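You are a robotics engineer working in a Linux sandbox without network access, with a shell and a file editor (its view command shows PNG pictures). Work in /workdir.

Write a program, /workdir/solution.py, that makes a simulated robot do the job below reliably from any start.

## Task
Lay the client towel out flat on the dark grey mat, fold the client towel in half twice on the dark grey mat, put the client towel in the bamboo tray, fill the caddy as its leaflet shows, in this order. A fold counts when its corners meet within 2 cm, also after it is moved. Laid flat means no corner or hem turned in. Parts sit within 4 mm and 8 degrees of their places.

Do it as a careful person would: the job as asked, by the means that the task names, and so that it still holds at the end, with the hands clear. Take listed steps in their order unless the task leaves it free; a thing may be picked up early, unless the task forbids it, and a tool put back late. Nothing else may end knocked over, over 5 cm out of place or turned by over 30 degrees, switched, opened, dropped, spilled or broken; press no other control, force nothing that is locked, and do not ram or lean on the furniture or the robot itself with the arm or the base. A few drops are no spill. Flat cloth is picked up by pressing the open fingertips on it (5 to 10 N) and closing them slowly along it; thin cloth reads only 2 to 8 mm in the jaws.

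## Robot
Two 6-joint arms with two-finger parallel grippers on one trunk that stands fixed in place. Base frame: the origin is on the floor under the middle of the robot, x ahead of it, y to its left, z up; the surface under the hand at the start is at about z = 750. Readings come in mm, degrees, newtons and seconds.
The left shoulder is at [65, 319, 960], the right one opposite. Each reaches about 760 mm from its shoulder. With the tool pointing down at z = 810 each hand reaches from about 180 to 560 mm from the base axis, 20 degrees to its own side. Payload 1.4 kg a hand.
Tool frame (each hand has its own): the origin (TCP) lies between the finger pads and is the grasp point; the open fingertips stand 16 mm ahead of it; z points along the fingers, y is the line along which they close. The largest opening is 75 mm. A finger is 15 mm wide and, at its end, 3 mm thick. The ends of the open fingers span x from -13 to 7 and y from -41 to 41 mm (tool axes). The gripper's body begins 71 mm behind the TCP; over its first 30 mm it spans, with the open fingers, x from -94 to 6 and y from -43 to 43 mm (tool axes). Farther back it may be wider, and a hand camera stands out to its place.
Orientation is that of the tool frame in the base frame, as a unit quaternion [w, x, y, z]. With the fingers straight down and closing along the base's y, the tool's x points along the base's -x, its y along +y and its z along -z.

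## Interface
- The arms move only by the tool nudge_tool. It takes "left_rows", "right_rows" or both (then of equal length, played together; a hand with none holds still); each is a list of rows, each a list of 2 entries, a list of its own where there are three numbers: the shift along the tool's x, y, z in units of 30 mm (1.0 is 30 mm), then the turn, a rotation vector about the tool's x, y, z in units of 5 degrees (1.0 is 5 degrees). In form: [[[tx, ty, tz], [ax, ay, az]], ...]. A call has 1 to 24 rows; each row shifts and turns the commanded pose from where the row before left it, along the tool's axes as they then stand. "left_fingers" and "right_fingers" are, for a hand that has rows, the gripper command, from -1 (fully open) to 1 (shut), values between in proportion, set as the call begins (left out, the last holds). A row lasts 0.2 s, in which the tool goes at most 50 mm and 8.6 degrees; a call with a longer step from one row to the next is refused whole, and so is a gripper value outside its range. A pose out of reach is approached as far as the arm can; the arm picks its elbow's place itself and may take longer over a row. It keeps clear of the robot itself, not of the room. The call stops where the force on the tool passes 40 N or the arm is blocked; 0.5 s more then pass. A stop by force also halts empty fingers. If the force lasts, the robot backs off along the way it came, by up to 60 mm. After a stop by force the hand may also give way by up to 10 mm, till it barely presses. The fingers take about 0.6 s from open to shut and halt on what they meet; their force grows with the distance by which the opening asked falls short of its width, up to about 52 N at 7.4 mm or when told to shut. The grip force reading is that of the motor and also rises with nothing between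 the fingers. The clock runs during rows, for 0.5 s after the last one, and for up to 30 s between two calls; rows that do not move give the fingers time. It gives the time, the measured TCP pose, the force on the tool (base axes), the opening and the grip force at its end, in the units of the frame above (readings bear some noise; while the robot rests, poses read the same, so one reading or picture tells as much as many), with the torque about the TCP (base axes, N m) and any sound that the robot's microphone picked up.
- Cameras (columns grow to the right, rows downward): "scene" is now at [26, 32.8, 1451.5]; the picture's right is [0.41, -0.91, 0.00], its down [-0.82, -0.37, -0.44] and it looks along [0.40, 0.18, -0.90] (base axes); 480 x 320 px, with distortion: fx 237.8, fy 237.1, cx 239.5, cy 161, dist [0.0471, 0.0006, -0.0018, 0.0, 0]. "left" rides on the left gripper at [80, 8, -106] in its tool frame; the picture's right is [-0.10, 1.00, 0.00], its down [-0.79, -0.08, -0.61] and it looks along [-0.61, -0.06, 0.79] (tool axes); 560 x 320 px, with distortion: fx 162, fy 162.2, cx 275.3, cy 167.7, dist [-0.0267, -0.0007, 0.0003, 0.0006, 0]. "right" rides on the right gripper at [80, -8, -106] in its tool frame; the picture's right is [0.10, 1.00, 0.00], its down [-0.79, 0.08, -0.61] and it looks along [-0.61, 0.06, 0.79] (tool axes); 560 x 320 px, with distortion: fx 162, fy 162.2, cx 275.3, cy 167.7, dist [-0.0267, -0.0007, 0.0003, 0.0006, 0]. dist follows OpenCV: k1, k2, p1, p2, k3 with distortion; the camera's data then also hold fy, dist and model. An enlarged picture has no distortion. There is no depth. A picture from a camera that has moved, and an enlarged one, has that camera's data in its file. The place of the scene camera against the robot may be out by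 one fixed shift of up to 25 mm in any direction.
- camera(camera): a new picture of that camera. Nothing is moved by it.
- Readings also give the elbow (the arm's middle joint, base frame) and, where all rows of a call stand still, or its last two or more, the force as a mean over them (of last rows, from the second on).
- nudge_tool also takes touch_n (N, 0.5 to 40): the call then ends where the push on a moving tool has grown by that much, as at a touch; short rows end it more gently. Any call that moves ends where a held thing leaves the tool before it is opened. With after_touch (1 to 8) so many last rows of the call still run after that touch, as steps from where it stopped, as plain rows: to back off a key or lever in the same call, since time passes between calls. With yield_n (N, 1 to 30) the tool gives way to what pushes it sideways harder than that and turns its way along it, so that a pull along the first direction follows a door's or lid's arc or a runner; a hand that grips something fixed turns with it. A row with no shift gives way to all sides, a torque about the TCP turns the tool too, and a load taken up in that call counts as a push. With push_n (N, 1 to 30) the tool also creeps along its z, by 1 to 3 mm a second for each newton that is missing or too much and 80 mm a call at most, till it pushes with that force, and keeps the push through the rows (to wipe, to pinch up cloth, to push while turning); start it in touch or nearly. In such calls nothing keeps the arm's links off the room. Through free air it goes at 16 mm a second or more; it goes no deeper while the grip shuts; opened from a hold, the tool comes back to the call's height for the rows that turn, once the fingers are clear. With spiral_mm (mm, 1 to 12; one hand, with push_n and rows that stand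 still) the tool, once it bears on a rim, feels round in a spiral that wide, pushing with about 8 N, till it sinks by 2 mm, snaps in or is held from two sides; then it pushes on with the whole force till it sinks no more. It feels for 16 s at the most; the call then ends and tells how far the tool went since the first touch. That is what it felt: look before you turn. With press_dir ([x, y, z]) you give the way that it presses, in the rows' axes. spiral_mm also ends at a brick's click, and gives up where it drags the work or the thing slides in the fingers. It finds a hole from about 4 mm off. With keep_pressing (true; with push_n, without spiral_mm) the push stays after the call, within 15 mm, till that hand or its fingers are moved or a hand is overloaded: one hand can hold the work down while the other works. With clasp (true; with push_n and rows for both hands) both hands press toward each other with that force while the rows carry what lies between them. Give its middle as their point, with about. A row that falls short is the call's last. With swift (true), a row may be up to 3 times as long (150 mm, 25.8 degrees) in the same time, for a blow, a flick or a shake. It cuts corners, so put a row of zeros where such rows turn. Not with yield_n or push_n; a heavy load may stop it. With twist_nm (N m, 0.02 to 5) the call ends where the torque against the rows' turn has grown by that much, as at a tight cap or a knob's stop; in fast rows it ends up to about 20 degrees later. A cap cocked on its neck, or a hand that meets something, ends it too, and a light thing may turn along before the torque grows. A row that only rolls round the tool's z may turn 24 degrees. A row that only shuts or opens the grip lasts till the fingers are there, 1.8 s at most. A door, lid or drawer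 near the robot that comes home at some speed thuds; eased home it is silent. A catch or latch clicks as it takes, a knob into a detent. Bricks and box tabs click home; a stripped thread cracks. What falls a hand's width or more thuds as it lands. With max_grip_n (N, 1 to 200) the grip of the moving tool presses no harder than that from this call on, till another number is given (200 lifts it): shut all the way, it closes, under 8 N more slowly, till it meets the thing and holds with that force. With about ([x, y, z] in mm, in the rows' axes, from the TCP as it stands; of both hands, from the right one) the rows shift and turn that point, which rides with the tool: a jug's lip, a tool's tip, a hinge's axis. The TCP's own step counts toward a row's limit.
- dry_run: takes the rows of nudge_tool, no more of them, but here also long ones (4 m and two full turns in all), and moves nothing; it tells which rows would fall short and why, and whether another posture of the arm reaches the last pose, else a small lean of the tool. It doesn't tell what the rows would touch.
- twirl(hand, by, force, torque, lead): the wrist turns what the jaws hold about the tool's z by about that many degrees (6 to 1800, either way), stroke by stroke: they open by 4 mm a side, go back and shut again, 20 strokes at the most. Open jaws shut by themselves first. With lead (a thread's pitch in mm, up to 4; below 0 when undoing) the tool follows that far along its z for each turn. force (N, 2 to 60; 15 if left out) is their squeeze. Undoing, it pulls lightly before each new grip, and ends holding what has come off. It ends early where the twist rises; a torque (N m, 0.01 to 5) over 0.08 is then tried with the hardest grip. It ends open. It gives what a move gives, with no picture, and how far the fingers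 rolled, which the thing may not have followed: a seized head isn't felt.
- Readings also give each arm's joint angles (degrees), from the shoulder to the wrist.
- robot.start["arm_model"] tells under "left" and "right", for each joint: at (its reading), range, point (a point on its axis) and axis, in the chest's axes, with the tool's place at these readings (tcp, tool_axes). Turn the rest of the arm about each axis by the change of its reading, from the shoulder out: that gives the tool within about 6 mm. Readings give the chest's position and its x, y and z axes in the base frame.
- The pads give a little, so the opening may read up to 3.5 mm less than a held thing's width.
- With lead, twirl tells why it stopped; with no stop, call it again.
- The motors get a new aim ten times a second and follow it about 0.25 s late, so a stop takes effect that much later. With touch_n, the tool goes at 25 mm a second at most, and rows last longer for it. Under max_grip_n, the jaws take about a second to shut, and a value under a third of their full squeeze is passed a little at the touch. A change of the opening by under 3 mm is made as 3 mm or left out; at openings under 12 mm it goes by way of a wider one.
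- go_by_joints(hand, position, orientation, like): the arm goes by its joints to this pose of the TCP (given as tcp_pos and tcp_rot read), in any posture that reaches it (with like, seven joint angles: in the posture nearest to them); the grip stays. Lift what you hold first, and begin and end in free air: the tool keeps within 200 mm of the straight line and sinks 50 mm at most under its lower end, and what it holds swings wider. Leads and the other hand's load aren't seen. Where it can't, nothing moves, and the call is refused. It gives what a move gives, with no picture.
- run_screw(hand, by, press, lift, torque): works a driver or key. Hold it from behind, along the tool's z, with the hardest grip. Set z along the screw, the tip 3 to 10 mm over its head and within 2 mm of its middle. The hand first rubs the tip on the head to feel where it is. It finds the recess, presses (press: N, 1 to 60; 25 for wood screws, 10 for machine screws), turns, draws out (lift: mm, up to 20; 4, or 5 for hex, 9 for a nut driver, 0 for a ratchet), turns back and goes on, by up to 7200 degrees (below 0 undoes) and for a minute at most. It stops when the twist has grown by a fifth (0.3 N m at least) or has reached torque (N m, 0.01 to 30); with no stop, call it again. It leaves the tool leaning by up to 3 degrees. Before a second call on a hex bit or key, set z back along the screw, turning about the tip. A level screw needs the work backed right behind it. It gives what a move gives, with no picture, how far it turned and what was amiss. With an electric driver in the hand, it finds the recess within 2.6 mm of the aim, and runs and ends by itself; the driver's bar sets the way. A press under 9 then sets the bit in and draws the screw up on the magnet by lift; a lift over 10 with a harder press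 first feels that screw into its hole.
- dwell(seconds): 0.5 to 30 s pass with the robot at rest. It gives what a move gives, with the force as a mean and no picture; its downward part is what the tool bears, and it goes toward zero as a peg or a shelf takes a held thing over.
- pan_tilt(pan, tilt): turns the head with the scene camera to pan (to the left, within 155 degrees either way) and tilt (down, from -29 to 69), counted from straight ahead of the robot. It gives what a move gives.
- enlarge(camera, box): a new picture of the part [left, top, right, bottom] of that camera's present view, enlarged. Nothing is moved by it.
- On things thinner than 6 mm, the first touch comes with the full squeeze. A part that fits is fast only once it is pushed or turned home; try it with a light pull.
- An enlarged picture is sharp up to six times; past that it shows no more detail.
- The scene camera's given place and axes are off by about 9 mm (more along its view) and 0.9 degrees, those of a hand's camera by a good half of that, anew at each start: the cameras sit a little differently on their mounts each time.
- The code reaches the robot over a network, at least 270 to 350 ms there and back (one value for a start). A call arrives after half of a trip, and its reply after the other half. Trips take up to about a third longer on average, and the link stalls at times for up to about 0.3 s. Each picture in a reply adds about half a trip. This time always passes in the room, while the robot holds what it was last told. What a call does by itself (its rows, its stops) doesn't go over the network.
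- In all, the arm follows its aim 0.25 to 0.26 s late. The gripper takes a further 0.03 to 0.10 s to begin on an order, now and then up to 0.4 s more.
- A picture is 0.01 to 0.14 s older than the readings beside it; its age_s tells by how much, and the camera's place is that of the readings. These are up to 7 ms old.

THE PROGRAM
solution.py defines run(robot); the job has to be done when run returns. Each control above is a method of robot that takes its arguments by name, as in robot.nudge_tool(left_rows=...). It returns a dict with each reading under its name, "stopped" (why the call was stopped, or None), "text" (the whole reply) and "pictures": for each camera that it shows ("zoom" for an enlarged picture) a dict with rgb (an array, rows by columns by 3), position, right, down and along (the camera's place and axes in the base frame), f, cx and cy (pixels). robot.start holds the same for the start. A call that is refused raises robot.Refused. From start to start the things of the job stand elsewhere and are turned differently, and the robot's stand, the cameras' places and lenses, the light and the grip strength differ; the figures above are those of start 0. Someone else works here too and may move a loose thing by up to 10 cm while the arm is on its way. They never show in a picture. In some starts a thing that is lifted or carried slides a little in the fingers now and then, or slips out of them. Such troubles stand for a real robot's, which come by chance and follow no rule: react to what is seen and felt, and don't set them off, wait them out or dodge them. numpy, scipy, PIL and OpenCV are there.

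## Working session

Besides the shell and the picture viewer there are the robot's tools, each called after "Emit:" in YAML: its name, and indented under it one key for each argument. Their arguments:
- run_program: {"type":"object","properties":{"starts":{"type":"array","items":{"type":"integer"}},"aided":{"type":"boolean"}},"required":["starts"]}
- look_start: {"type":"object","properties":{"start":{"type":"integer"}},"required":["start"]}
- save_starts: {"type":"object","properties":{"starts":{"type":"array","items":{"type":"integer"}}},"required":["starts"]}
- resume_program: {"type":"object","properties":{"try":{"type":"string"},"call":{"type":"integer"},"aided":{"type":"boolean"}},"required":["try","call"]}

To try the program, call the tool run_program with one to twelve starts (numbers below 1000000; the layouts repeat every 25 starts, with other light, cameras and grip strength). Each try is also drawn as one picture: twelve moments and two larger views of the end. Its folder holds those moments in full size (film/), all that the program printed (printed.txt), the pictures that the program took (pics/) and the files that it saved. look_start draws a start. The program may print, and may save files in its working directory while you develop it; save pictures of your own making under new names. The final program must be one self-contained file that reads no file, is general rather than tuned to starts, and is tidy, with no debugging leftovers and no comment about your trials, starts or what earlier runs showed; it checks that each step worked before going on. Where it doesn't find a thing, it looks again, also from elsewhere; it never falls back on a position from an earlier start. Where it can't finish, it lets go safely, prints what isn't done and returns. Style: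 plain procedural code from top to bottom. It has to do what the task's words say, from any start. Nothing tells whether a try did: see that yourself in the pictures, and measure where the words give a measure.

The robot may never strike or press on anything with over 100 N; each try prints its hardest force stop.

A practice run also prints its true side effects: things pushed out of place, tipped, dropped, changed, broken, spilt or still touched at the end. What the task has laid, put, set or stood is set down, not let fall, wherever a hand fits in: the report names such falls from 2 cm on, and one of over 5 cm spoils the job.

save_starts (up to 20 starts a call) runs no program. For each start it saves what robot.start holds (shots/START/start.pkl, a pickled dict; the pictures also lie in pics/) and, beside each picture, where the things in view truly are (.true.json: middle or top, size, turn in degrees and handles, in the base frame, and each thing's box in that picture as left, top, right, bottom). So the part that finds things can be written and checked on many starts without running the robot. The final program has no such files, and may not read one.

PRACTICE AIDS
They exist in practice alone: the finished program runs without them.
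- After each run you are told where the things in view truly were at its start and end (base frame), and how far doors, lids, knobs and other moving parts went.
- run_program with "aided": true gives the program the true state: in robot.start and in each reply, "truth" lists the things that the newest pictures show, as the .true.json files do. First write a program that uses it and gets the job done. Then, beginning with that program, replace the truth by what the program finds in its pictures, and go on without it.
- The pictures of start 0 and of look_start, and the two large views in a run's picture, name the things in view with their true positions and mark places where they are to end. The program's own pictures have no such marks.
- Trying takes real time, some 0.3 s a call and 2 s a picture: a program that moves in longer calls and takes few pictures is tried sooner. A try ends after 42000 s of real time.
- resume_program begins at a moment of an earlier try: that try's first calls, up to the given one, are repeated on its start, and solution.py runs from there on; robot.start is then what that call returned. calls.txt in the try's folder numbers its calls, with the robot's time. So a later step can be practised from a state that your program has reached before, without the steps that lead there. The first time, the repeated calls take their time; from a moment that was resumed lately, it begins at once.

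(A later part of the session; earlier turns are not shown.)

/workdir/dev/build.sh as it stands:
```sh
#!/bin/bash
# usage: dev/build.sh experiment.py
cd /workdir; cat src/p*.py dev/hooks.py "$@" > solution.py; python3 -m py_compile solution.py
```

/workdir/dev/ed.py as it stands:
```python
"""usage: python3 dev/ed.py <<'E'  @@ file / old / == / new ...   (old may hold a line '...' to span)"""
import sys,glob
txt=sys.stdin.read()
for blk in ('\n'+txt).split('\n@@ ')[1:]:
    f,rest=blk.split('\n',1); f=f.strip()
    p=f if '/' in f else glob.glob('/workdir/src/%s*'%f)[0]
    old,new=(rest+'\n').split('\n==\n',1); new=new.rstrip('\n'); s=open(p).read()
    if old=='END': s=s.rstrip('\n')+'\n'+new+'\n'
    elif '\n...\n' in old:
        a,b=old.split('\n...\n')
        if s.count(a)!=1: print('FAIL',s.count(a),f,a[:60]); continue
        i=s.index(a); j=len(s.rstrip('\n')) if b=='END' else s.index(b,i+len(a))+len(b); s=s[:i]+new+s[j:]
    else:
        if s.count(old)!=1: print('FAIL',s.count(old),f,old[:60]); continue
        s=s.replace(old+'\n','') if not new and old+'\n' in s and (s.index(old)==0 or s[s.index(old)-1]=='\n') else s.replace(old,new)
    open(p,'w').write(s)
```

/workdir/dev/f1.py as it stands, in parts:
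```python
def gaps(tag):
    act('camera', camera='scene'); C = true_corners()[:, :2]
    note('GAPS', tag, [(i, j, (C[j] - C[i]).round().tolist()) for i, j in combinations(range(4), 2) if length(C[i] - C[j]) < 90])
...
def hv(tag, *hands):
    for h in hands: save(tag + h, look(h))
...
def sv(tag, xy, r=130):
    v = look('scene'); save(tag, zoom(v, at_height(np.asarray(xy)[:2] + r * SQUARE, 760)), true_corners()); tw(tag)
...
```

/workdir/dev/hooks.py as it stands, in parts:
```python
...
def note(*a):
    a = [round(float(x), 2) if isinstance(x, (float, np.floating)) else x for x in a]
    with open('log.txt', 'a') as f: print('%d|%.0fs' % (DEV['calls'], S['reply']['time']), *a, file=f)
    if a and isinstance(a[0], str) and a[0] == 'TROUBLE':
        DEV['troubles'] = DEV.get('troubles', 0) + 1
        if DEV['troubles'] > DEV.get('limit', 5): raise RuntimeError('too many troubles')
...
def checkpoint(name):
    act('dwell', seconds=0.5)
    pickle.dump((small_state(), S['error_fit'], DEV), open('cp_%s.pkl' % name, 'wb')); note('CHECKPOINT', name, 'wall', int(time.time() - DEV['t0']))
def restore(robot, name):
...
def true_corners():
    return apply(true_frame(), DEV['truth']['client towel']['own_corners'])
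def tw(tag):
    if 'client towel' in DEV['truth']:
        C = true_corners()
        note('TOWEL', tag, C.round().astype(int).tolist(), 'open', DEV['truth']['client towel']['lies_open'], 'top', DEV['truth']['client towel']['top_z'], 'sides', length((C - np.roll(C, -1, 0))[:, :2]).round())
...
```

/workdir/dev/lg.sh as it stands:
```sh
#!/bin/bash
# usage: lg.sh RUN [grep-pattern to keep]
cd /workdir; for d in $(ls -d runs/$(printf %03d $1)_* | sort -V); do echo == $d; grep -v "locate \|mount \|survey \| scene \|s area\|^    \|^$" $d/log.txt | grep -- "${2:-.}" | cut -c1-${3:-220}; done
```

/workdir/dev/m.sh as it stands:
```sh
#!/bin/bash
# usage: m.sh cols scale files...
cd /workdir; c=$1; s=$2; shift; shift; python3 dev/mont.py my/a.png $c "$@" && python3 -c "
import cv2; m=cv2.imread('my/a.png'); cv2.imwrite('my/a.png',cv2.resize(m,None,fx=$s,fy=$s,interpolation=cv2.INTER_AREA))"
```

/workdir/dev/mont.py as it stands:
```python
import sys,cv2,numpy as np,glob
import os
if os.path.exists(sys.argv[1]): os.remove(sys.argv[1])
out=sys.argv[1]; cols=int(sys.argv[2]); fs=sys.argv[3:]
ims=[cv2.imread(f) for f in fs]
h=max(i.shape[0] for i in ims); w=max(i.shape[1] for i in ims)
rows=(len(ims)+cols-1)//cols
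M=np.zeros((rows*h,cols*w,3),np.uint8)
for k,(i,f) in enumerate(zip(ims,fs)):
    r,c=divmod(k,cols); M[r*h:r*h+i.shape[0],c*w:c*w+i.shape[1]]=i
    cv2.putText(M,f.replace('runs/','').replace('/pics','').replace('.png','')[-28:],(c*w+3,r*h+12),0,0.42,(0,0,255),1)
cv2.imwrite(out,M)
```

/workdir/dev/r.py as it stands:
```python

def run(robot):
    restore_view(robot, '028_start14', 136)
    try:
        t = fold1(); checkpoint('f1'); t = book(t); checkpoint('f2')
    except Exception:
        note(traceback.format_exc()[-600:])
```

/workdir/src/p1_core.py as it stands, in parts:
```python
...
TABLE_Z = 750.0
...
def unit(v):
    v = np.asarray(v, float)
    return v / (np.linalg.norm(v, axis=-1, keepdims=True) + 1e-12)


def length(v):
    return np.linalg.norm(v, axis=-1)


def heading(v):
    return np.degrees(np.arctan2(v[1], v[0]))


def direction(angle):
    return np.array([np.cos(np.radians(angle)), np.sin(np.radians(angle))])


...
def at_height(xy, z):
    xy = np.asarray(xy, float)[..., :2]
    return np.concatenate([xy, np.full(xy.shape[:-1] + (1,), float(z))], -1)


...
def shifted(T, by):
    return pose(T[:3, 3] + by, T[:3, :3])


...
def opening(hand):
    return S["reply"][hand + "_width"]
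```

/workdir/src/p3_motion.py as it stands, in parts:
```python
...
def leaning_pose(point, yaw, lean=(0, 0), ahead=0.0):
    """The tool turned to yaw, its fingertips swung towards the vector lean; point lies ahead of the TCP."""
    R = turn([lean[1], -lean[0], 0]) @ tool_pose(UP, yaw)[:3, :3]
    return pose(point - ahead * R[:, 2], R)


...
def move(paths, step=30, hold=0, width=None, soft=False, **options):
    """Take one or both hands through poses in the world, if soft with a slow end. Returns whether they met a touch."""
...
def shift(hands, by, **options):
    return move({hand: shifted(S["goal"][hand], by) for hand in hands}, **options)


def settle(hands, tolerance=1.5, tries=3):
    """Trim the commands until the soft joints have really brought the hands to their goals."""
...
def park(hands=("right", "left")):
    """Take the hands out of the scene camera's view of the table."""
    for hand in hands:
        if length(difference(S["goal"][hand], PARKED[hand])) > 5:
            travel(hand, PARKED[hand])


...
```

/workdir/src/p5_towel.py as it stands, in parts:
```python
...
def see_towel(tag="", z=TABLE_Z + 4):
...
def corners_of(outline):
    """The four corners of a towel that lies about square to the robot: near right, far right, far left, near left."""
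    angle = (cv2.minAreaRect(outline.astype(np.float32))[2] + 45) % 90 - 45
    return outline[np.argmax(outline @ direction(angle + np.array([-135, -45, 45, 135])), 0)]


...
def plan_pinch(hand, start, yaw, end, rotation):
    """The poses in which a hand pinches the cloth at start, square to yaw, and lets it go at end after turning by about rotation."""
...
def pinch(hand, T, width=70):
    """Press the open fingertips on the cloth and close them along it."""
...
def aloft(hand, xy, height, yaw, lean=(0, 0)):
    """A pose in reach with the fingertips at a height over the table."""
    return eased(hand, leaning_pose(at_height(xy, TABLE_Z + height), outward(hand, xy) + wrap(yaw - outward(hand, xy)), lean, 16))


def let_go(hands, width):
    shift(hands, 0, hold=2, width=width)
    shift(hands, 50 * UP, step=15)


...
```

View /workdir/my/a.png

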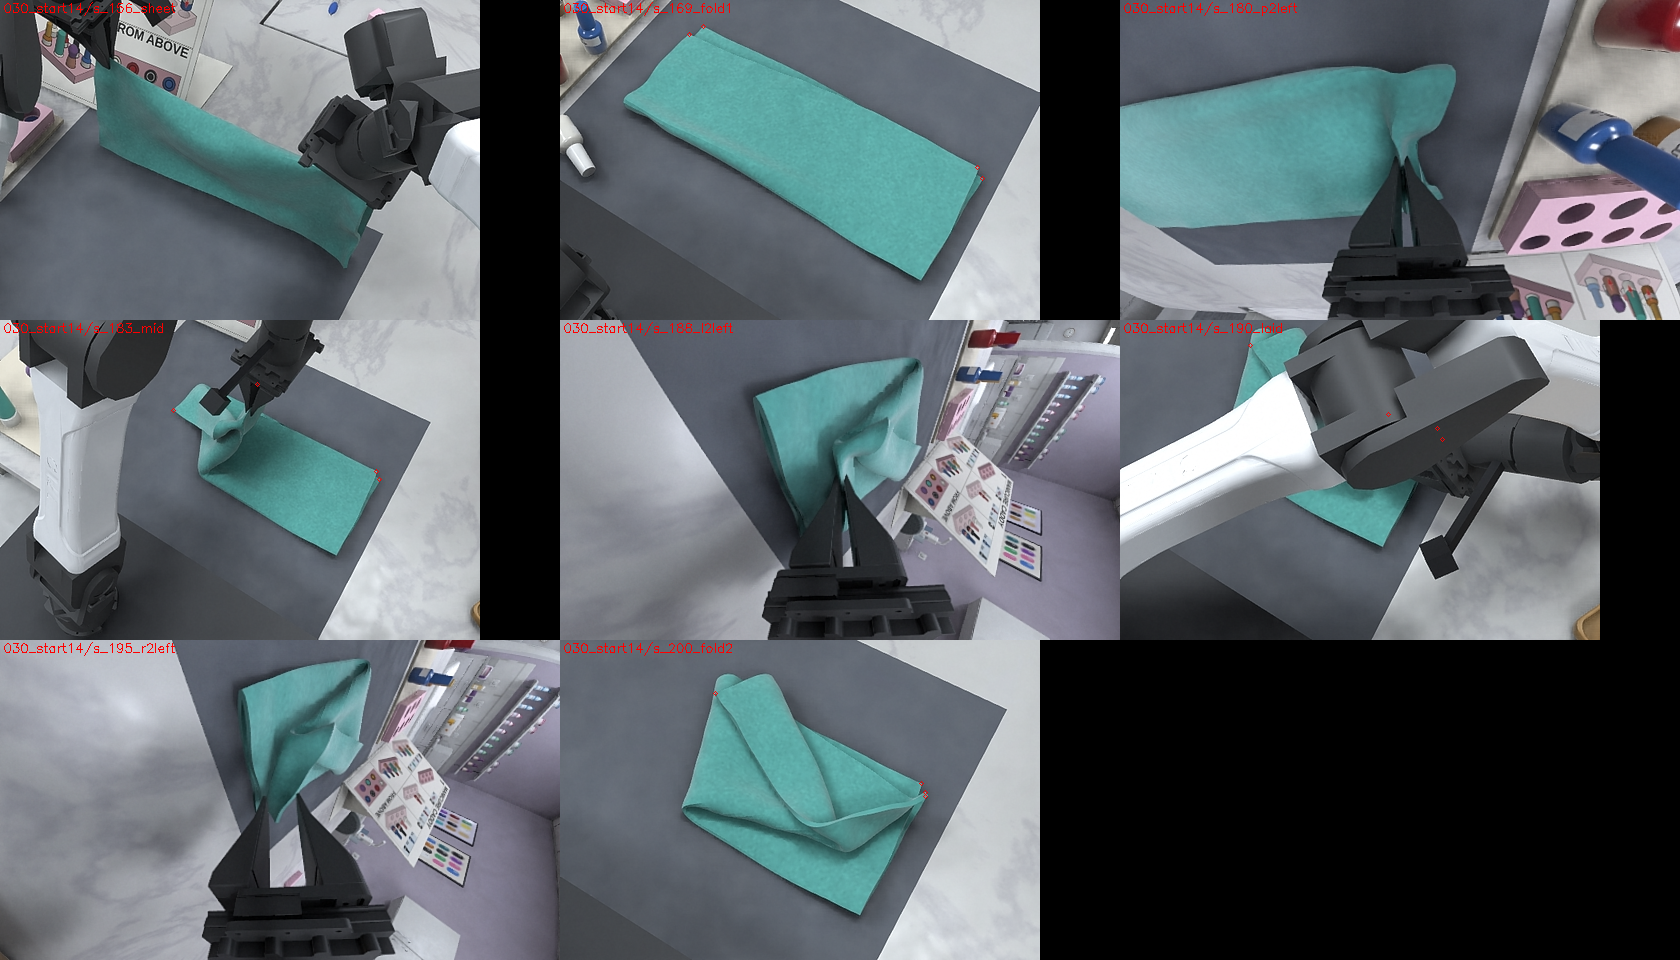

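```bash
cd /workdir && dev/m.sh 3 1 runs/028_start14/s_136* runs/028_start14/s_167* runs/028_start15/s_210* runs/028_start23/s_140* runs/028_start23/s_173* runs/024_start11/s_149*; cp my/a.png my/b.png; python3 dev/ed.py <<'E'
@@ dev/f1.py
    a, b = (nr + fr) / 2, (nl + fl) / 2; along = unit(b - a)
==
    a, b = fr + 145 * unit(nr - fr), fl + 145 * unit(nl - fl); along = unit(b - a)
@@ dev/f1.py
END
==
def roll(t, prof, width=75):
    nr, fr, fl, nl = corners_of(t['outline']); m = (nr + fr + fl + nl) / 4; way = unit(fr + nr - fl - nl); yaw = heading(way) + 90
    m = m + way * (((fr + fl) / 2 - m) @ way)
    pinch('left', plan_pinch('left', m, yaw, None, 0)[0], width); tw('pinched')
    path = [aloft('left', m + s * way, h, yaw) for s, h in prof]
    move(dict(left=path[:2]), step=14); hv('m2', 'left'); tw('mid'); note('w', opening('left'))
    move(dict(left=path[2:]), step=14, soft=True); hv('l2', 'left'); tw('laid')
    let_go(['left'], 65); park(); t = see_towel('fold2'); gaps('fold2'); return t
E
sed -i 's/t = book(t)/t = roll(t, ((20, 40), (200, 45), (350, 45), (410, 18)))/' dev/r.py; dev/build.sh dev/f1.py dev/r.py
```

```text
(no output)
```

View /workdir/my/b.png

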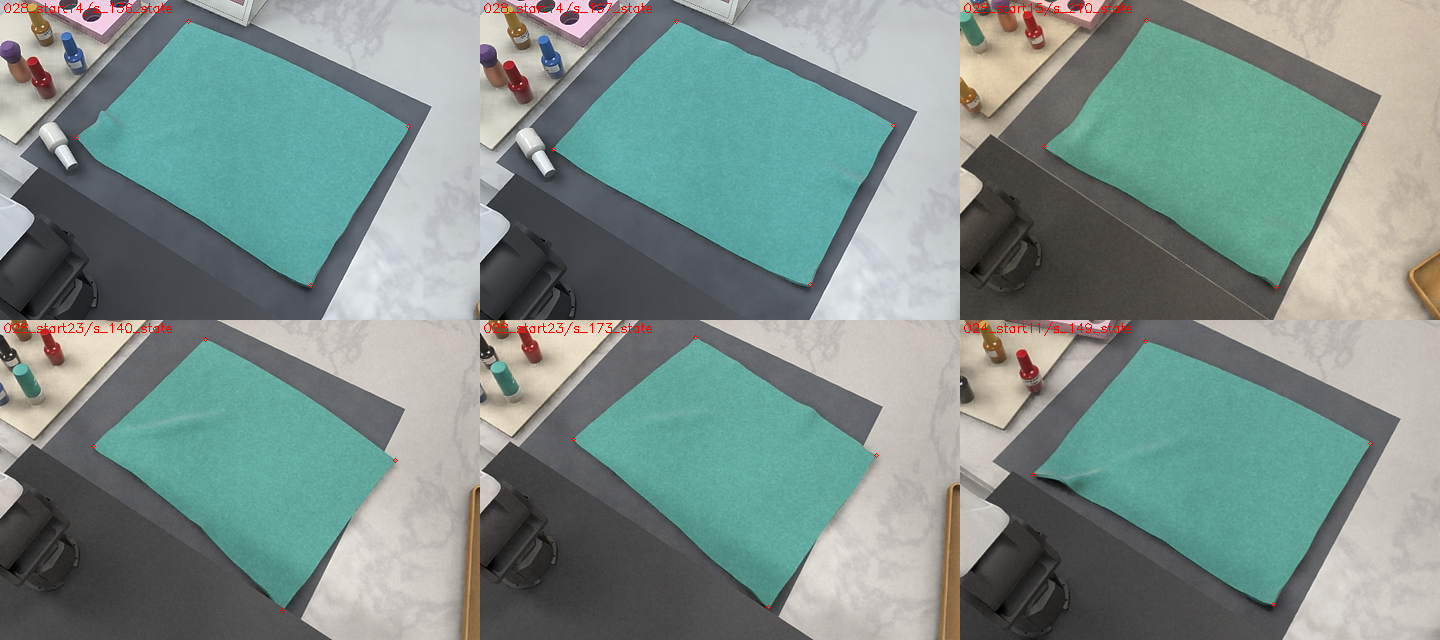

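Emit:
resume_program:
  try: "028_start14"
  call: 136
  aided: true

```text
start 14: the program ran to its end; ended at 403 s after 55 calls; force stops 0; side effects: towel tray was pushed out of place; picture: runs/031_start14/film.png
truly, at the start (base frame, mm): client towel middle [292.0, 234.0, 778.0], its own corners [[223.0, 158.0, 753.0], [306.0, 264.0, 753.0], [402.0, 325.0, 753.0], [206.0, 173.0, 775.0]], 18% lying open; dark grey mat top [380.0, 300.0, 750.0], turned -90.0 degrees; bamboo tray top [384.0, -39.0, 754.0], turned -118.0 degrees; manicure caddy middle [455.0, 650.0, 770.0], turned -90.0 degrees; base coat bottle middle [224.0, 488.0, 764.0], turned 0.0 degrees; cherry polish bottle middle [287.0, 572.0, 797.0], turned 179.0 degrees; top coat bottle middle [225.0, 688.0, 797.0], turned 82.0 degrees; nail prep bottle middle [347.0, 562.0, 797.0], turned -108.0 degrees; small oil bottle middle [363.0, 645.0, 797.0], turned 28.0 degrees; hand cream tube middle [220.0, 637.0, 800.0], turned -129.0 degrees; nail dusting brush middle [290.0, 625.0, 796.0], turned -48.0 degrees; bamboo tray middle [384.0, -39.0, 760.0], turned -118.0 degrees; caddy board middle [355.0, 650.0, 754.0], turned -90.0 degrees
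truly, at the end (base frame, mm): client towel middle [369.0, -60.0, 768.0], its own corners [[421.0, -133.0, 757.0], [447.0, 49.0, 757.0], [440.0, 65.0, 753.0], [419.0, -126.0, 753.0]], 27% lying open; dark grey mat top [380.0, 300.0, 750.0], turned -90.0 degrees; bamboo tray top [382.0, -262.0, 754.0], turned -115.0 degrees; manicure caddy middle [455.0, 650.0, 770.0], turned -90.0 degrees; base coat bottle middle [222.0, 487.0, 764.0], turned -22.0 degrees; cherry polish bottle middle [287.0, 572.0, 797.0], turned 179.0 degrees; top coat bottle middle [225.0, 688.0, 797.0], turned 82.0 degrees; nail prep bottle middle [347.0, 562.0, 797.0], turned -108.0 degrees; small oil bottle middle [363.0, 645.0, 797.0], turned 28.0 degrees; hand cream tube middle [220.0, 637.0, 800.0], turned -129.0 degrees; nail dusting brush middle [290.0, 625.0, 796.0], turned -48.0 degrees; bamboo tray middle [382.0, -262.0, 760.0], turned -115.0 degrees; caddy board middle [355.0, 650.0, 754.0], turned -90.0 degrees
```

```bash
cd /workdir; dev/lg.sh 31; dev/m.sh 3 1 runs/031_*/s_*.png
```

```text
== runs/031_start14
145|304s pinch right [381.5  90.9 765.5] [91.2 -0.3 15. ] [1.  0.2 8.9] [ 0.2 -0.2  4.9] shut [3.8 2.8 5.3] w 4.5
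151|320s pinch left [374.4 443.3 766. ] [91.2  0.   0. ] [-0.2  1.4  5.7] [-0.4  1.1  4.3] shut [2.3 0.8 4.1] w 4.0
153|325s TOWEL sheet [[529, 69, 775], [513, 458, 772], [506, 467, 769], [496, 78, 777]] open 0.13 top 916.0 sides [390.  11. 389.  34.]
154|325s F [-7.2, -2.9, -1.4] [1.9, 3.1, 0.8] 4.0 4.2 [-3.4 -0.6 -2.1] [-3.1  3.4 -4.3]
157|335s TOWEL laid [[433, 66, 758], [432, 458, 756], [422, 468, 754], [428, 71, 753]] open 0.5 top 778.0 sides [392.  14. 397.   7.]
167|351s TOWEL fold1 [[440, 69, 758], [439, 454, 756], [430, 465, 753], [435, 74, 753]] open 0.52 top 769.0 sides [385.  14. 391.   7.]
167|351s SEEN 0.54 [([294, 75], 97), ([442, 70], 99), ([440, 458], 114), ([299, 469], 89)]
168|351s GAPS fold1 [(0, 3, [-5.0, 5.0]), (1, 2, [-9.0, 11.0])]
169|354s CHECKPOINT f1 wall 156
176|373s pinch left [368.9 264.1 766. ] [-0.1  0.   0. ] [-1.2  0.9  8.8] [-1.6  0.9  6.8] shut [-2.9 -1.2  7.2] w 8.0
176|373s TOWEL pinched [[439, 94, 758], [436, 433, 756], [427, 443, 753], [434, 99, 753]] open 0.44 top 792.0 sides [339.  13. 344.   7.]
178|377s TOWEL mid [[442, -34, 758], [454, 222, 757], [447, 233, 753], [437, -29, 753]] open 0.34 top 826.0 sides [257.  13. 262.   7.]
178|377s w 8.0
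181|384s TOWEL laid [[430, -148, 759], [452, 36, 757], [445, 52, 753], [427, -141, 753]] open 0.25 top 810.0 sides [186.  17. 194.   7.]
189|399s TOWEL fold2 [[430, -146, 757], [452, 36, 757], [445, 52, 753], [427, -139, 753]] open 0.27 top 798.0 sides [184.  17. 192.   7.]
189|399s SEEN 0.29 [([319, -150], 118), ([464, -164], 95), ([444, 51], 114), ([315, 45], 105), ([293, -107], 117)]
190|399s GAPS fold2 [(0, 3, [-2.0, 7.0]), (1, 2, [-7.0, 16.0])]
191|402s CHECKPOINT f2 wall 314
```

View /workdir/my/a.png

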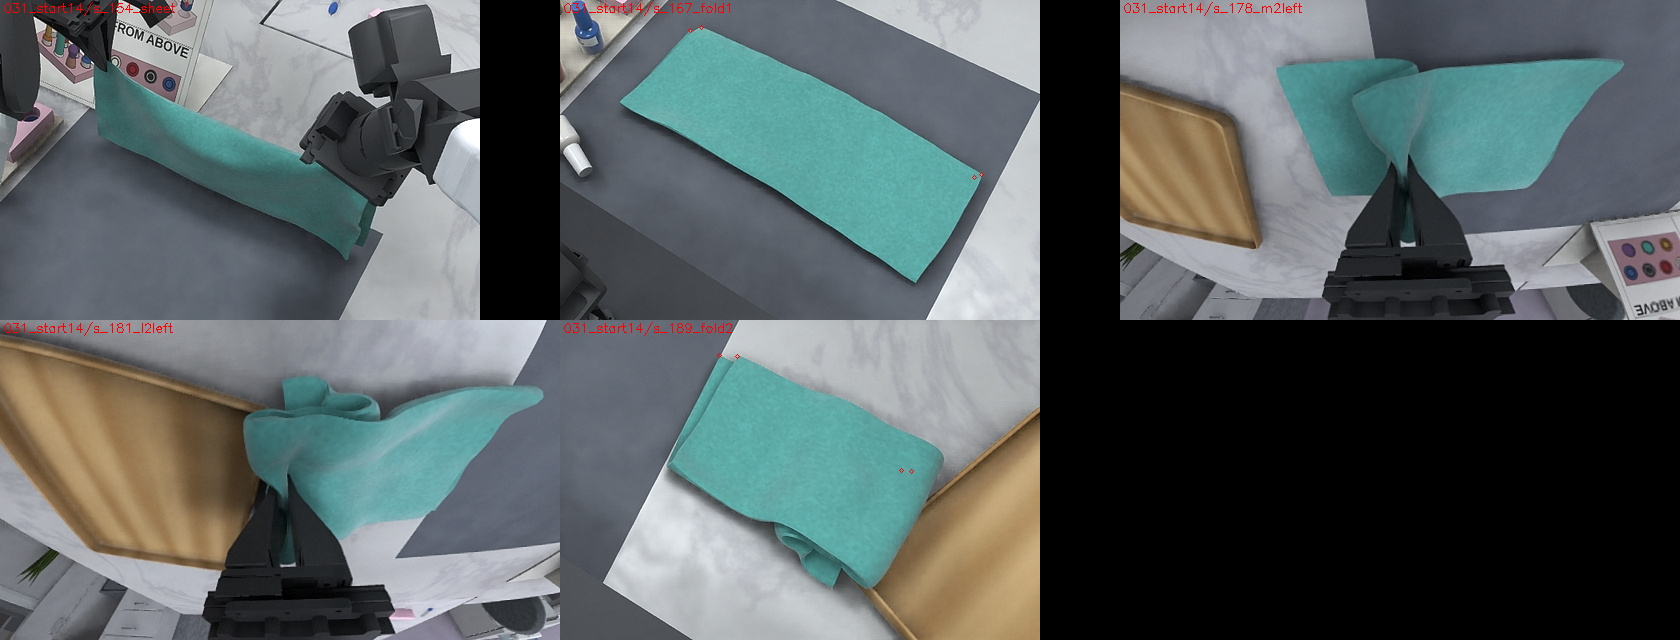

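```bash
cd /workdir && python3 dev/ed.py <<'E'
@@ dev/f1.py
END
==
def hang2(t, width=75, dx=0, n=4):
    nr, fr, fl, nl = corners_of(t['outline']); m = (nr + fr + fl + nl) / 4; way = unit(fr + nr - fl - nl); yaw = heading(way) + 90
    m = m + way * ((true_corners()[:, :2].mean(0) - m) @ way) + dx * direction(yaw)
    pinch('left', plan_pinch('left', m, yaw, None, 0)[0], width); tw('pinched')
    for k in range(n):
        path = [aloft('left', m + s * way, h, yaw) for s, h in ((0 if k == 0 else 110, 100), (0, 215), (-110, 200), (-100, 180), (20, 145), (110, 60), (150, 30), (180, 22))]
        move(dict(left=path[:3]), step=14, hold=4); hv('m2', 'left'); tw('mid'); note('w', opening('left'))
        if k == 0: sv('hang', m - 110 * way, 180)
        move(dict(left=path[3:]), step=(14, 14, 30, 8)[k], soft=True); hv('l2', 'left'); gaps('laid')
    let_go(['left'], 65); park(); t = see_towel('fold2'); gaps('fold2'); return t
E
sed -i 's/t = roll(t, .*)));/t = hang2(t);/' dev/r.py; cat dev/r.py; dev/build.sh dev/f1.py dev/r.py
```

```text
def run(robot):
    restore_view(robot, '028_start14', 136)
    try:
        t = fold1(); checkpoint('f1'); t = hang2(t); checkpoint('f2')
    except Exception:
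        note(traceback.format_exc()[-600:])
```

Emit:
resume_program:
  try: "028_start14"
  call: 136
  aided: true

```text
start 14: the program ran to its end; ended at 465 s after 79 calls; force stops 0; side effects: towel tray was pushed out of place; picture: runs/032_start14/film.png
truly, at the start (base frame, mm): client towel middle [292.0, 234.0, 778.0], its own corners [[223.0, 158.0, 753.0], [306.0, 264.0, 753.0], [402.0, 325.0, 753.0], [206.0, 173.0, 775.0]], 18% lying open; dark grey mat top [380.0, 300.0, 750.0], turned -90.0 degrees; bamboo tray top [384.0, -39.0, 754.0], turned -118.0 degrees; manicure caddy middle [455.0, 650.0, 770.0], turned -90.0 degrees; base coat bottle middle [224.0, 488.0, 764.0], turned 0.0 degrees; cherry polish bottle middle [287.0, 572.0, 797.0], turned 179.0 degrees; top coat bottle middle [225.0, 688.0, 797.0], turned 82.0 degrees; nail prep bottle middle [347.0, 562.0, 797.0], turned -108.0 degrees; small oil bottle middle [363.0, 645.0, 797.0], turned 28.0 degrees; hand cream tube middle [220.0, 637.0, 800.0], turned -129.0 degrees; nail dusting brush middle [290.0, 625.0, 796.0], turned -48.0 degrees; bamboo tray middle [384.0, -39.0, 760.0], turned -118.0 degrees; caddy board middle [355.0, 650.0, 754.0], turned -90.0 degrees
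truly, at the end (base frame, mm): client towel middle [369.0, 175.0, 762.0], its own corners [[454.0, 242.0, 753.0], [440.0, 270.0, 759.0], [411.0, 297.0, 753.0], [434.0, 263.0, 757.0]], 29% lying open; dark grey mat top [380.0, 300.0, 750.0], turned -90.0 degrees; bamboo tray top [384.0, -242.0, 754.0], turned -118.0 degrees; manicure caddy middle [455.0, 650.0, 770.0], turned -90.0 degrees; base coat bottle middle [222.0, 487.0, 764.0], turned -22.0 degrees; cherry polish bottle middle [287.0, 572.0, 797.0], turned 179.0 degrees; top coat bottle middle [225.0, 688.0, 797.0], turned 82.0 degrees; nail prep bottle middle [347.0, 562.0, 797.0], turned -108.0 degrees; small oil bottle middle [363.0, 645.0, 797.0], turned 28.0 degrees; hand cream tube middle [220.0, 637.0, 800.0], turned -129.0 degrees; nail dusting brush middle [290.0, 625.0, 796.0], turned -48.0 degrees; bamboo tray middle [384.0, -242.0, 760.0], turned -118.0 degrees; caddy board middle [355.0, 650.0, 754.0], turned -90.0 degrees
```

```bash
cd /workdir; dev/lg.sh 32; dev/m.sh 4 0.85 runs/032_*/s_*.png
```

```text
== runs/032_start14
144|303s pinch right [381.5  90.9 765.5] [91.2 -0.3 15. ] [-0.3 -1.3  8.4] [-0.6 -1.2  4.8] shut [2.5 1.6 5.1] w 4.2
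151|321s pinch left [374.4 443.3 766. ] [91.2  0.   0. ] [-0.3  0.   6.1] [-0.5 -0.4  4.3] shut [ 2.3 -1.   4.5] w 4.0
153|327s TOWEL sheet [[527, 68, 780], [518, 457, 775], [512, 467, 772], [497, 77, 782]] open 0.15 top 919.0 sides [390.  12. 391.  32.]
154|327s F [-0.3, 0.3, 0.3] [0.0, 0.5, 1.6] 4.0 4.0 [-4.7 -0.6  1.6] [-1.5  1.4 -1.9]
157|336s TOWEL laid [[434, 67, 758], [432, 459, 757], [424, 468, 754], [429, 72, 753]] open 0.49 top 779.0 sides [392.  12. 396.   7.]
167|353s TOWEL fold1 [[441, 70, 758], [441, 455, 757], [433, 464, 753], [435, 74, 753]] open 0.52 top 768.0 sides [385.  12. 390.   7.]
167|353s SEEN 0.54 [([295, 75], 95), ([443, 70], 100), ([441, 459], 110), ([299, 469], 92)]
168|353s GAPS fold1 [(0, 3, [-6.0, 4.0]), (1, 2, [-8.0, 9.0])]
169|356s CHECKPOINT f1 wall 223
176|374s pinch left [369.9 266.  766. ] [-0.2  0.   0. ] [-0.7  0.2  8.5] [-1.1  0.8  6.6] shut [-1.6 -1.3  6.5] w 8.0
176|374s TOWEL pinched [[440, 94, 758], [437, 434, 758], [431, 445, 753], [435, 99, 753]] open 0.44 top 788.0 sides [340.  13. 346.   7.]
179|382s TOWEL mid [[457, 372, 789], [439, 394, 784], [426, 393, 756], [438, 389, 781]] open 0.08 top 979.0 sides [28. 13. 13. 25.]
179|382s w 7.8
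181|382s TOWEL hang [[458, 366, 789], [440, 389, 784], [427, 388, 756], [439, 383, 780]] open 0.09 top 979.0 sides [29. 13. 13. 25.]
185|392s GAPS laid [(0, 1, [-22.0, 36.0]), (0, 2, [-33.0, 56.0]), (0, 3, [-20.0, 23.0]), (1, 2, [-11.0, 21.0]), (1, 3, [1.0, -13.0]), (2, 3, [13.0, -34.0])]
188|401s TOWEL mid [[457, 362, 787], [438, 384, 782], [418, 385, 753], [435, 379, 778]] open 0.08 top 978.0 sides [28. 20. 18. 27.]
188|401s w 7.8
192|410s GAPS laid [(0, 1, [-19.0, 31.0]), (0, 2, [-37.0, 54.0]), (0, 3, [-19.0, 19.0]), (1, 2, [-18.0, 24.0]), (1, 3, [-1.0, -12.0]), (2, 3, [18.0, -36.0])]
195|419s TOWEL mid [[456, 367, 788], [438, 386, 784], [416, 367, 753], [433, 383, 780]] open 0.08 top 980.0 sides [25. 30. 24. 27.]
195|419s w 7.8
198|425s GAPS laid [(0, 1, [-18.0, 32.0]), (0, 2, [-41.0, 56.0]), (0, 3, [-22.0, 23.0]), (1, 2, [-23.0, 25.0]), (1, 3, [-5.0, -9.0]), (2, 3, [19.0, -34.0])]
201|434s TOWEL mid [[452, 370, 786], [436, 387, 783], [413, 366, 753], [429, 385, 778]] open 0.07 top 978.0 sides [23. 32. 25. 27.]
201|434s w 7.8
206|448s GAPS laid [(0, 1, [-14.0, 27.0]), (0, 2, [-44.0, 53.0]), (0, 3, [-20.0, 20.0]), (1, 2, [-29.0, 26.0]), (1, 3, [-6.0, -7.0]), (2, 3, [24.0, -34.0])]
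213|461s TOWEL fold2 [[456, 229, 753], [442, 257, 759], [412, 284, 753], [436, 250, 757]] open 0.29 top 786.0 sides [31. 40. 41. 29.]
213|461s SEEN 0.3 [([303, 68], 101), ([453, 56], 97), ([448, 252], 133), ([410, 285], 133), ([294, 271], 86)]
214|461s GAPS fold2 [(0, 1, [-14.0, 28.0]), (0, 2, [-44.0, 54.0]), (0, 3, [-20.0, 21.0]), (1, 2, [-29.0, 26.0]), (1, 3, [-6.0, -7.0]), (2, 3, [24.0, -34.0])]
215|465s CHECKPOINT f2 wall 632
```

View /workdir/my/a.png

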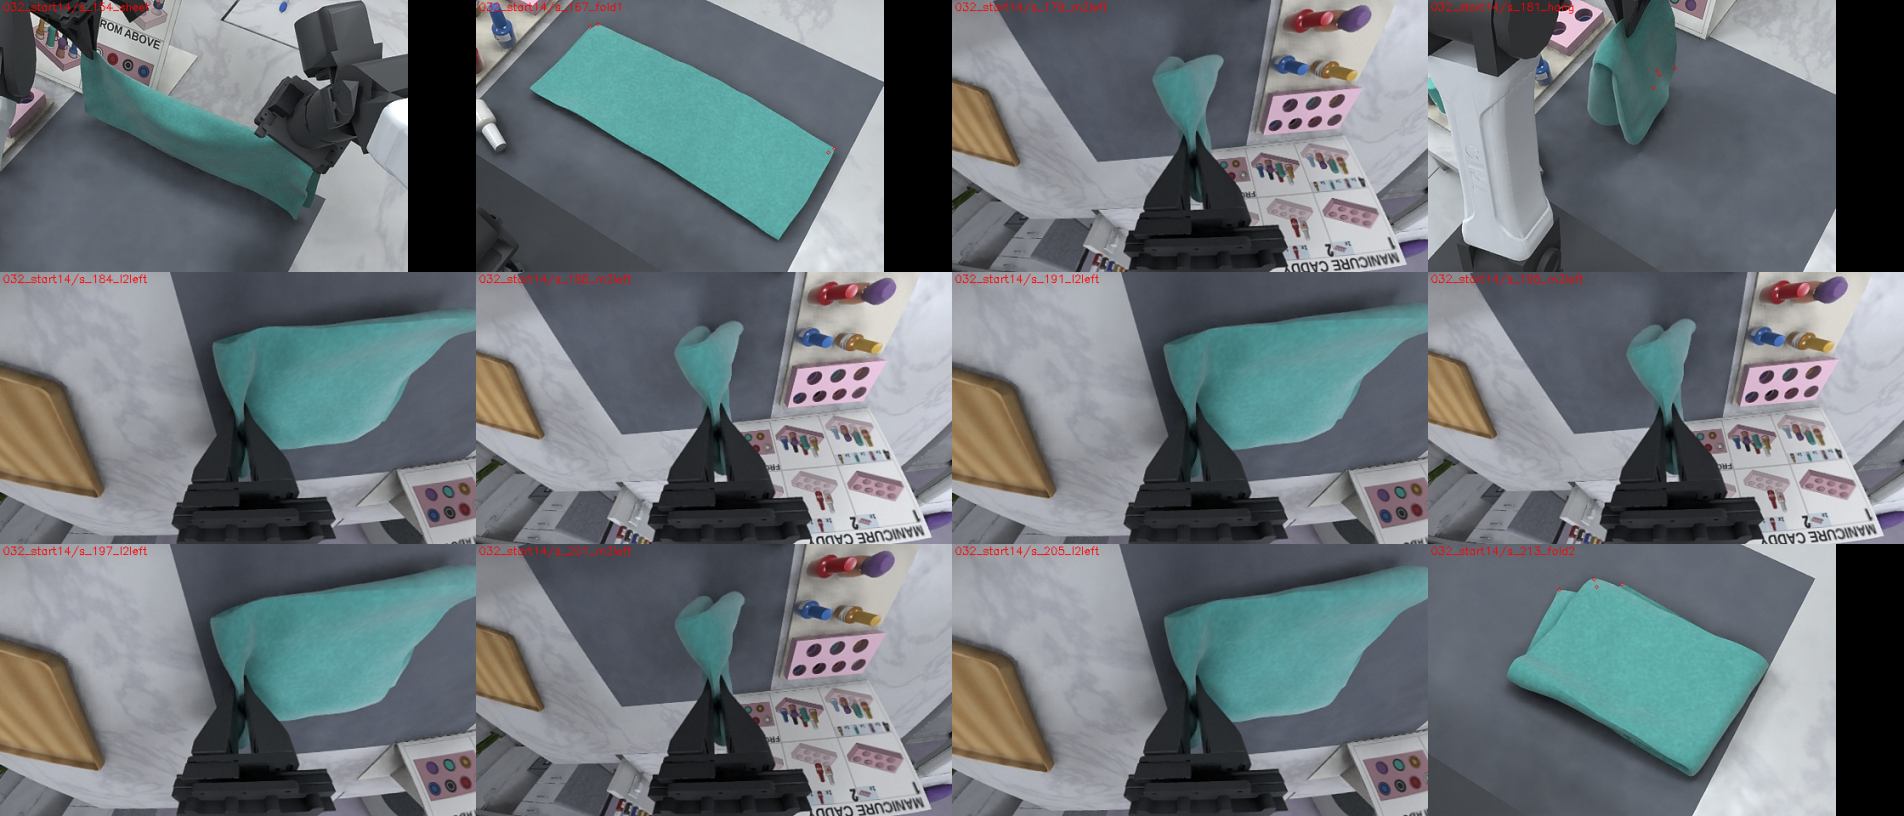

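```bash
cd /workdir && tail -3 runs/032_start14/calls.txt; sed -n 169p runs/032_start14/calls.txt; python3 dev/ed.py <<'E'
@@ dev/f1.py
def book(t, width=50, tail=6, lean=50):
...
    park(); t = see_towel('fold2'); gaps('fold2'); return t
==
def book(t, width=75, tail=6, lean=50, side=55, lean0=0):
    nr, fr, fl, nl = corners_of(t['outline']); way = unit(fr + nr - fl - nl); yaw = heading(way) + 90
    a, b = fl - side * direction(yaw), fr - side * direction(yaw); L = length(b - a)
    pinch('left', plan_pinch('left', a + (tail + width / 2) * way, yaw, None, 0)[0], width); hv('p2', 'left'); tw('pinched')
    path = [aloft('left', a + s * way, h, yaw, -l * way) for s, h, l in ((75, 40, 0), (120, 90, 0), (L / 2, 110, 15), (L - 140, 90, 35), (L - 100, 55, lean), (L - tail - width, 30, lean))]
    move(dict(left=path[:3]), step=14); sv('mid', (a + b) / 2, 150); hv('m2', 'left'); note('w', opening('left'))
    move(dict(left=path[3:]), step=14, soft=True); settle(['left'], 2); hv('l2', 'left'); tw('laid')
    shift(['left'], 0, hold=2, width=35)
    move(dict(left=shifted(path[-1], at_height(70 * way, 40))), step=8); hv('r2', 'left'); tw('out')
    park(); t = see_towel('fold2'); gaps('fold2'); return t
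E
cat > dev/r.py <<'E'

def run(robot):
    restore(robot, 'f1')
    try:
        t = book(see_towel('in')); checkpoint('f2')
    except Exception:
        note(traceback.format_exc()[-600:])
E
dev/build.sh dev/f1.py dev/r.py
```

```text
213 462.2 s enlarge
214 463.0 s camera
215 464.6 s dwell
169 356.1 s dwell
```

Emit:
resume_program:
  try: "032_start14"
  call: 169
  aided: true

```text
start 14: the program ran to its end; ended at 411 s after 31 calls; force stops 0; side effects: towel tray was pushed out of place; picture: runs/033_start14/film.png
truly, at the start (base frame, mm): client towel middle [292.0, 234.0, 778.0], its own corners [[223.0, 158.0, 753.0], [306.0, 264.0, 753.0], [402.0, 325.0, 753.0], [206.0, 173.0, 775.0]], 18% lying open; dark grey mat top [380.0, 300.0, 750.0], turned -90.0 degrees; bamboo tray top [384.0, -39.0, 754.0], turned -118.0 degrees; manicure caddy middle [455.0, 650.0, 770.0], turned -90.0 degrees; base coat bottle middle [224.0, 488.0, 764.0], turned 0.0 degrees; cherry polish bottle middle [287.0, 572.0, 797.0], turned 179.0 degrees; top coat bottle middle [225.0, 688.0, 797.0], turned 82.0 degrees; nail prep bottle middle [347.0, 562.0, 797.0], turned -108.0 degrees; small oil bottle middle [363.0, 645.0, 797.0], turned 28.0 degrees; hand cream tube middle [220.0, 637.0, 800.0], turned -129.0 degrees; nail dusting brush middle [290.0, 625.0, 796.0], turned -48.0 degrees; bamboo tray middle [384.0, -39.0, 760.0], turned -118.0 degrees; caddy board middle [355.0, 650.0, 754.0], turned -90.0 degrees
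truly, at the end (base frame, mm): client towel middle [374.0, 200.0, 765.0], its own corners [[440.0, 105.0, 758.0], [442.0, 184.0, 784.0], [447.0, 196.0, 777.0], [436.0, 110.0, 753.0]], 25% lying open; dark grey mat top [380.0, 300.0, 750.0], turned -90.0 degrees; bamboo tray top [384.0, -242.0, 754.0], turned -118.0 degrees; manicure caddy middle [455.0, 650.0, 770.0], turned -90.0 degrees; base coat bottle middle [222.0, 487.0, 764.0], turned -22.0 degrees; cherry polish bottle middle [287.0, 572.0, 797.0], turned 179.0 degrees; top coat bottle middle [225.0, 688.0, 797.0], turned 82.0 degrees; nail prep bottle middle [347.0, 562.0, 797.0], turned -108.0 degrees; small oil bottle middle [363.0, 645.0, 797.0], turned 28.0 degrees; hand cream tube middle [220.0, 637.0, 800.0], turned -129.0 degrees; nail dusting brush middle [290.0, 625.0, 796.0], turned -48.0 degrees; bamboo tray middle [384.0, -242.0, 760.0], turned -118.0 degrees; caddy board middle [355.0, 650.0, 754.0], turned -90.0 degrees
```

```bash
cd /workdir; dev/lg.sh 33; dev/m.sh 3 1 $(ls runs/033_*/s_*.png | tail -n +2)
```

```text
== runs/033_start14
169|356s restored /workdir/runs/032_start14/cp_f1.pkl 0.8
171|356s TOWEL in [[441, 70, 758], [441, 455, 757], [433, 464, 753], [435, 74, 753]] open 0.52 top 768.0 sides [385.  12. 390.   7.]
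171|356s SEEN 0.54 [([295, 76], 96), ([444, 70], 100), ([442, 459], 110), ([299, 468], 92)]
178|376s pinch left [386.4 415.3 766. ] [-0.2  0.   0. ] [-0.6  0.2  8.2] [-0.7 -0.2  7. ] shut [-2.3 -0.5  6.8] w 10.0
179|376s TOWEL pinched [[446, 95, 758], [427, 452, 759], [415, 454, 753], [441, 99, 753]] open 0.45 top 789.0 sides [357.  12. 356.   6.]
182|380s TOWEL mid [[446, 95, 758], [435, 297, 855], [441, 296, 831], [441, 99, 753]] open 0.29 top 876.0 sides [202.   6. 197.   6.]
183|380s w 9.2
188|390s TOWEL laid [[444, 92, 758], [433, 181, 793], [447, 188, 776], [440, 97, 753]] open 0.25 top 798.0 sides [90. 16. 91.  6.]
192|397s TOWEL out [[444, 92, 758], [445, 171, 784], [450, 183, 777], [440, 97, 753]] open 0.25 top 801.0 sides [79. 13. 87.  6.]
198|407s TOWEL fold2 [[444, 92, 758], [445, 171, 784], [450, 183, 777], [440, 97, 753]] open 0.25 top 801.0 sides [79. 13. 87.  6.]
198|407s SEEN 0.28 [([298, 91], 97), ([445, 92], 102), ([469, 144], 132), ([455, 283], 98), ([301, 271], 107)]
199|407s GAPS fold2 [(0, 1, [1.0, 79.0]), (0, 3, [-4.0, 5.0]), (1, 2, [5.0, 12.0]), (1, 3, [-5.0, -74.0]), (2, 3, [-9.0, -86.0])]
200|411s CHECKPOINT f2 wall 151
```

View /workdir/my/a.png

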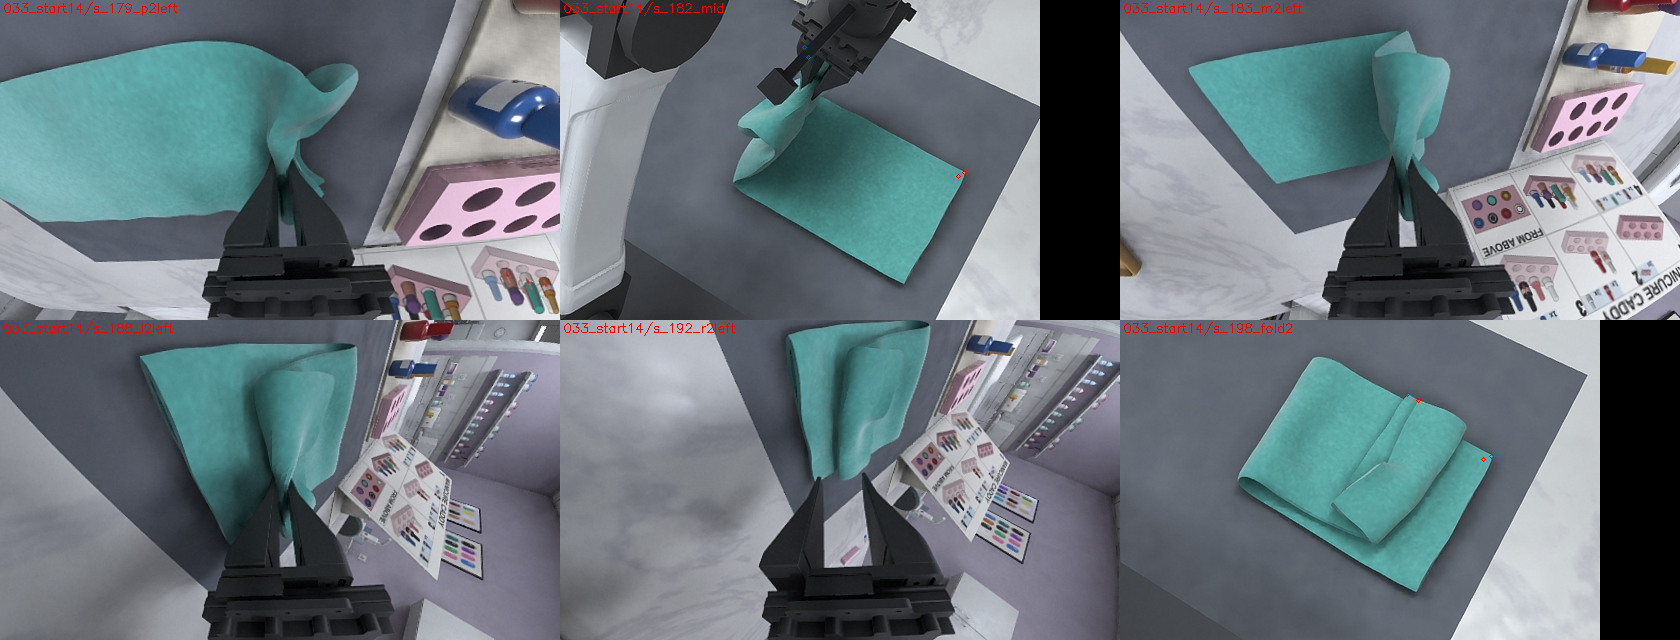

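```bash
cd /workdir && python3 dev/ed.py <<'E'
@@ dev/f1.py
    pinch('left', plan_pinch('left', a + (tail + width / 2) * way, yaw, None, 0)[0], width); hv('p2', 'left'); tw('pinched')
==
    pinch('left', leaning_pose(at_height(a + (tail + width / 2) * way, TABLE_Z), yaw, lean0 * way, 16), width); hv('p2', 'left'); tw('pinched')
@@ dev/f1.py
    a, b = fl - side * direction(yaw), fr - side * direction(yaw); L = length(b - a)
==
    O = t['outline']; O = O[abs((O - fl) @ direction(yaw) + side) < 8]; a, b = O[np.argmin(O @ way)], O[np.argmax(O @ way)]; a, b = (p - direction(yaw) * ((p - fl) @ direction(yaw) + side) for p in (a, b)); L = length(b - a); note('ends', a, b)
E
sed -i "s/book(see_towel('in'))/book(see_towel('in'), 58, -6, 50, 60, 6)/" dev/r.py; dev/build.sh dev/f1.py dev/r.py
```

```text
(no output)
```

Emit:
resume_program:
  try: "032_start14"
  call: 169
  aided: true

```text
start 14: the program ran to its end; ended at 414 s after 33 calls; force stops 0; side effects: towel tray was pushed out of place; picture: runs/034_start14/film.png
truly, at the start (base frame, mm): client towel middle [292.0, 234.0, 778.0], its own corners [[223.0, 158.0, 753.0], [306.0, 264.0, 753.0], [402.0, 325.0, 753.0], [206.0, 173.0, 775.0]], 18% lying open; dark grey mat top [380.0, 300.0, 750.0], turned -90.0 degrees; bamboo tray top [384.0, -39.0, 754.0], turned -118.0 degrees; manicure caddy middle [455.0, 650.0, 770.0], turned -90.0 degrees; base coat bottle middle [224.0, 488.0, 764.0], turned 0.0 degrees; cherry polish bottle middle [287.0, 572.0, 797.0], turned 179.0 degrees; top coat bottle middle [225.0, 688.0, 797.0], turned 82.0 degrees; nail prep bottle middle [347.0, 562.0, 797.0], turned -108.0 degrees; small oil bottle middle [363.0, 645.0, 797.0], turned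 28.0 degrees; hand cream tube middle [220.0, 637.0, 800.0], turned -129.0 degrees; nail dusting brush middle [290.0, 625.0, 796.0], turned -48.0 degrees; bamboo tray middle [384.0, -39.0, 760.0], turned -118.0 degrees; caddy board middle [355.0, 650.0, 754.0], turned -90.0 degrees
truly, at the end (base frame, mm): client towel middle [372.0, 185.0, 762.0], its own corners [[440.0, 87.0, 758.0], [435.0, 83.0, 764.0], [431.0, 104.0, 773.0], [434.0, 88.0, 753.0]], 27% lying open; dark grey mat top [380.0, 300.0, 750.0], turned -90.0 degrees; bamboo tray top [384.0, -242.0, 754.0], turned -118.0 degrees; manicure caddy middle [455.0, 650.0, 770.0], turned -90.0 degrees; base coat bottle middle [222.0, 487.0, 764.0], turned -22.0 degrees; cherry polish bottle middle [287.0, 572.0, 797.0], turned 179.0 degrees; top coat bottle middle [225.0, 688.0, 797.0], turned 82.0 degrees; nail prep bottle middle [347.0, 562.0, 797.0], turned -108.0 degrees; small oil bottle middle [363.0, 645.0, 797.0], turned 28.0 degrees; hand cream tube middle [220.0, 637.0, 800.0], turned -129.0 degrees; nail dusting brush middle [290.0, 625.0, 796.0], turned -48.0 degrees; bamboo tray middle [384.0, -242.0, 760.0], turned -118.0 degrees; caddy board middle [355.0, 650.0, 754.0], turned -90.0 degrees
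```

```bash
cd /workdir; dev/lg.sh 34; dev/m.sh 3 1 $(ls runs/034_*/s_*.png | tail -n +2)
```

```text
== runs/034_start14
169|356s restored /workdir/runs/032_start14/cp_f1.pkl 0.8
171|356s TOWEL in [[441, 70, 758], [441, 455, 757], [433, 464, 753], [435, 74, 753]] open 0.52 top 768.0 sides [385.  12. 390.   7.]
171|356s SEEN 0.54 [([295, 75], 96), ([444, 70], 100), ([442, 459], 110), ([300, 469], 91)]
171|356s ends [381.7 466. ] [380.8  67. ]
178|375s pinch left [381.6 444.7 765.9] [-0.1 -0.  -6. ] [-0.5 -0.4  4.6] [-0.7 -0.2  3.5] shut [-4.2 -7.5  5.4] w 7.0
179|375s TOWEL pinched [[445, 79, 758], [429, 440, 773], [417, 437, 768], [439, 81, 753]] open 0.47 top 790.0 sides [361.  12. 356.   6.]
182|380s TOWEL mid [[445, 79, 758], [437, 262, 867], [424, 262, 863], [439, 81, 753]] open 0.32 top 883.0 sides [183.  13. 181.   6.]
183|380s w 6.2
189|392s TOWEL laid [[445, 74, 758], [436, 118, 790], [426, 120, 784], [439, 75, 753]] open 0.26 top 798.0 sides [45. 10. 47.  6.]
192|399s       swinging [ 0.3 -0.4 -0.2] [49.1, 60.4, 0.0, 55.2, 86.4, 126.8, 53.8]
194|401s TOWEL out [[445, 74, 758], [440, 70, 764], [435, 91, 773], [439, 75, 753]] open 0.27 top 783.0 sides [ 6. 21. 16.  6.]
200|411s TOWEL fold2 [[445, 74, 758], [440, 70, 764], [435, 91, 773], [439, 75, 753]] open 0.27 top 783.0 sides [ 6. 21. 16.  6.]
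200|411s SEEN 0.29 [([297, 72], 95), ([447, 71], 93), ([456, 273], 97), ([304, 267], 108)]
201|411s GAPS fold2 [(0, 1, [-5.0, -4.0]), (0, 2, [-9.0, 17.0]), (0, 3, [-6.0, 1.0]), (1, 2, [-4.0, 21.0]), (1, 3, [-1.0, 5.0]), (2, 3, [3.0, -16.0])]
202|414s CHECKPOINT f2 wall 149
```

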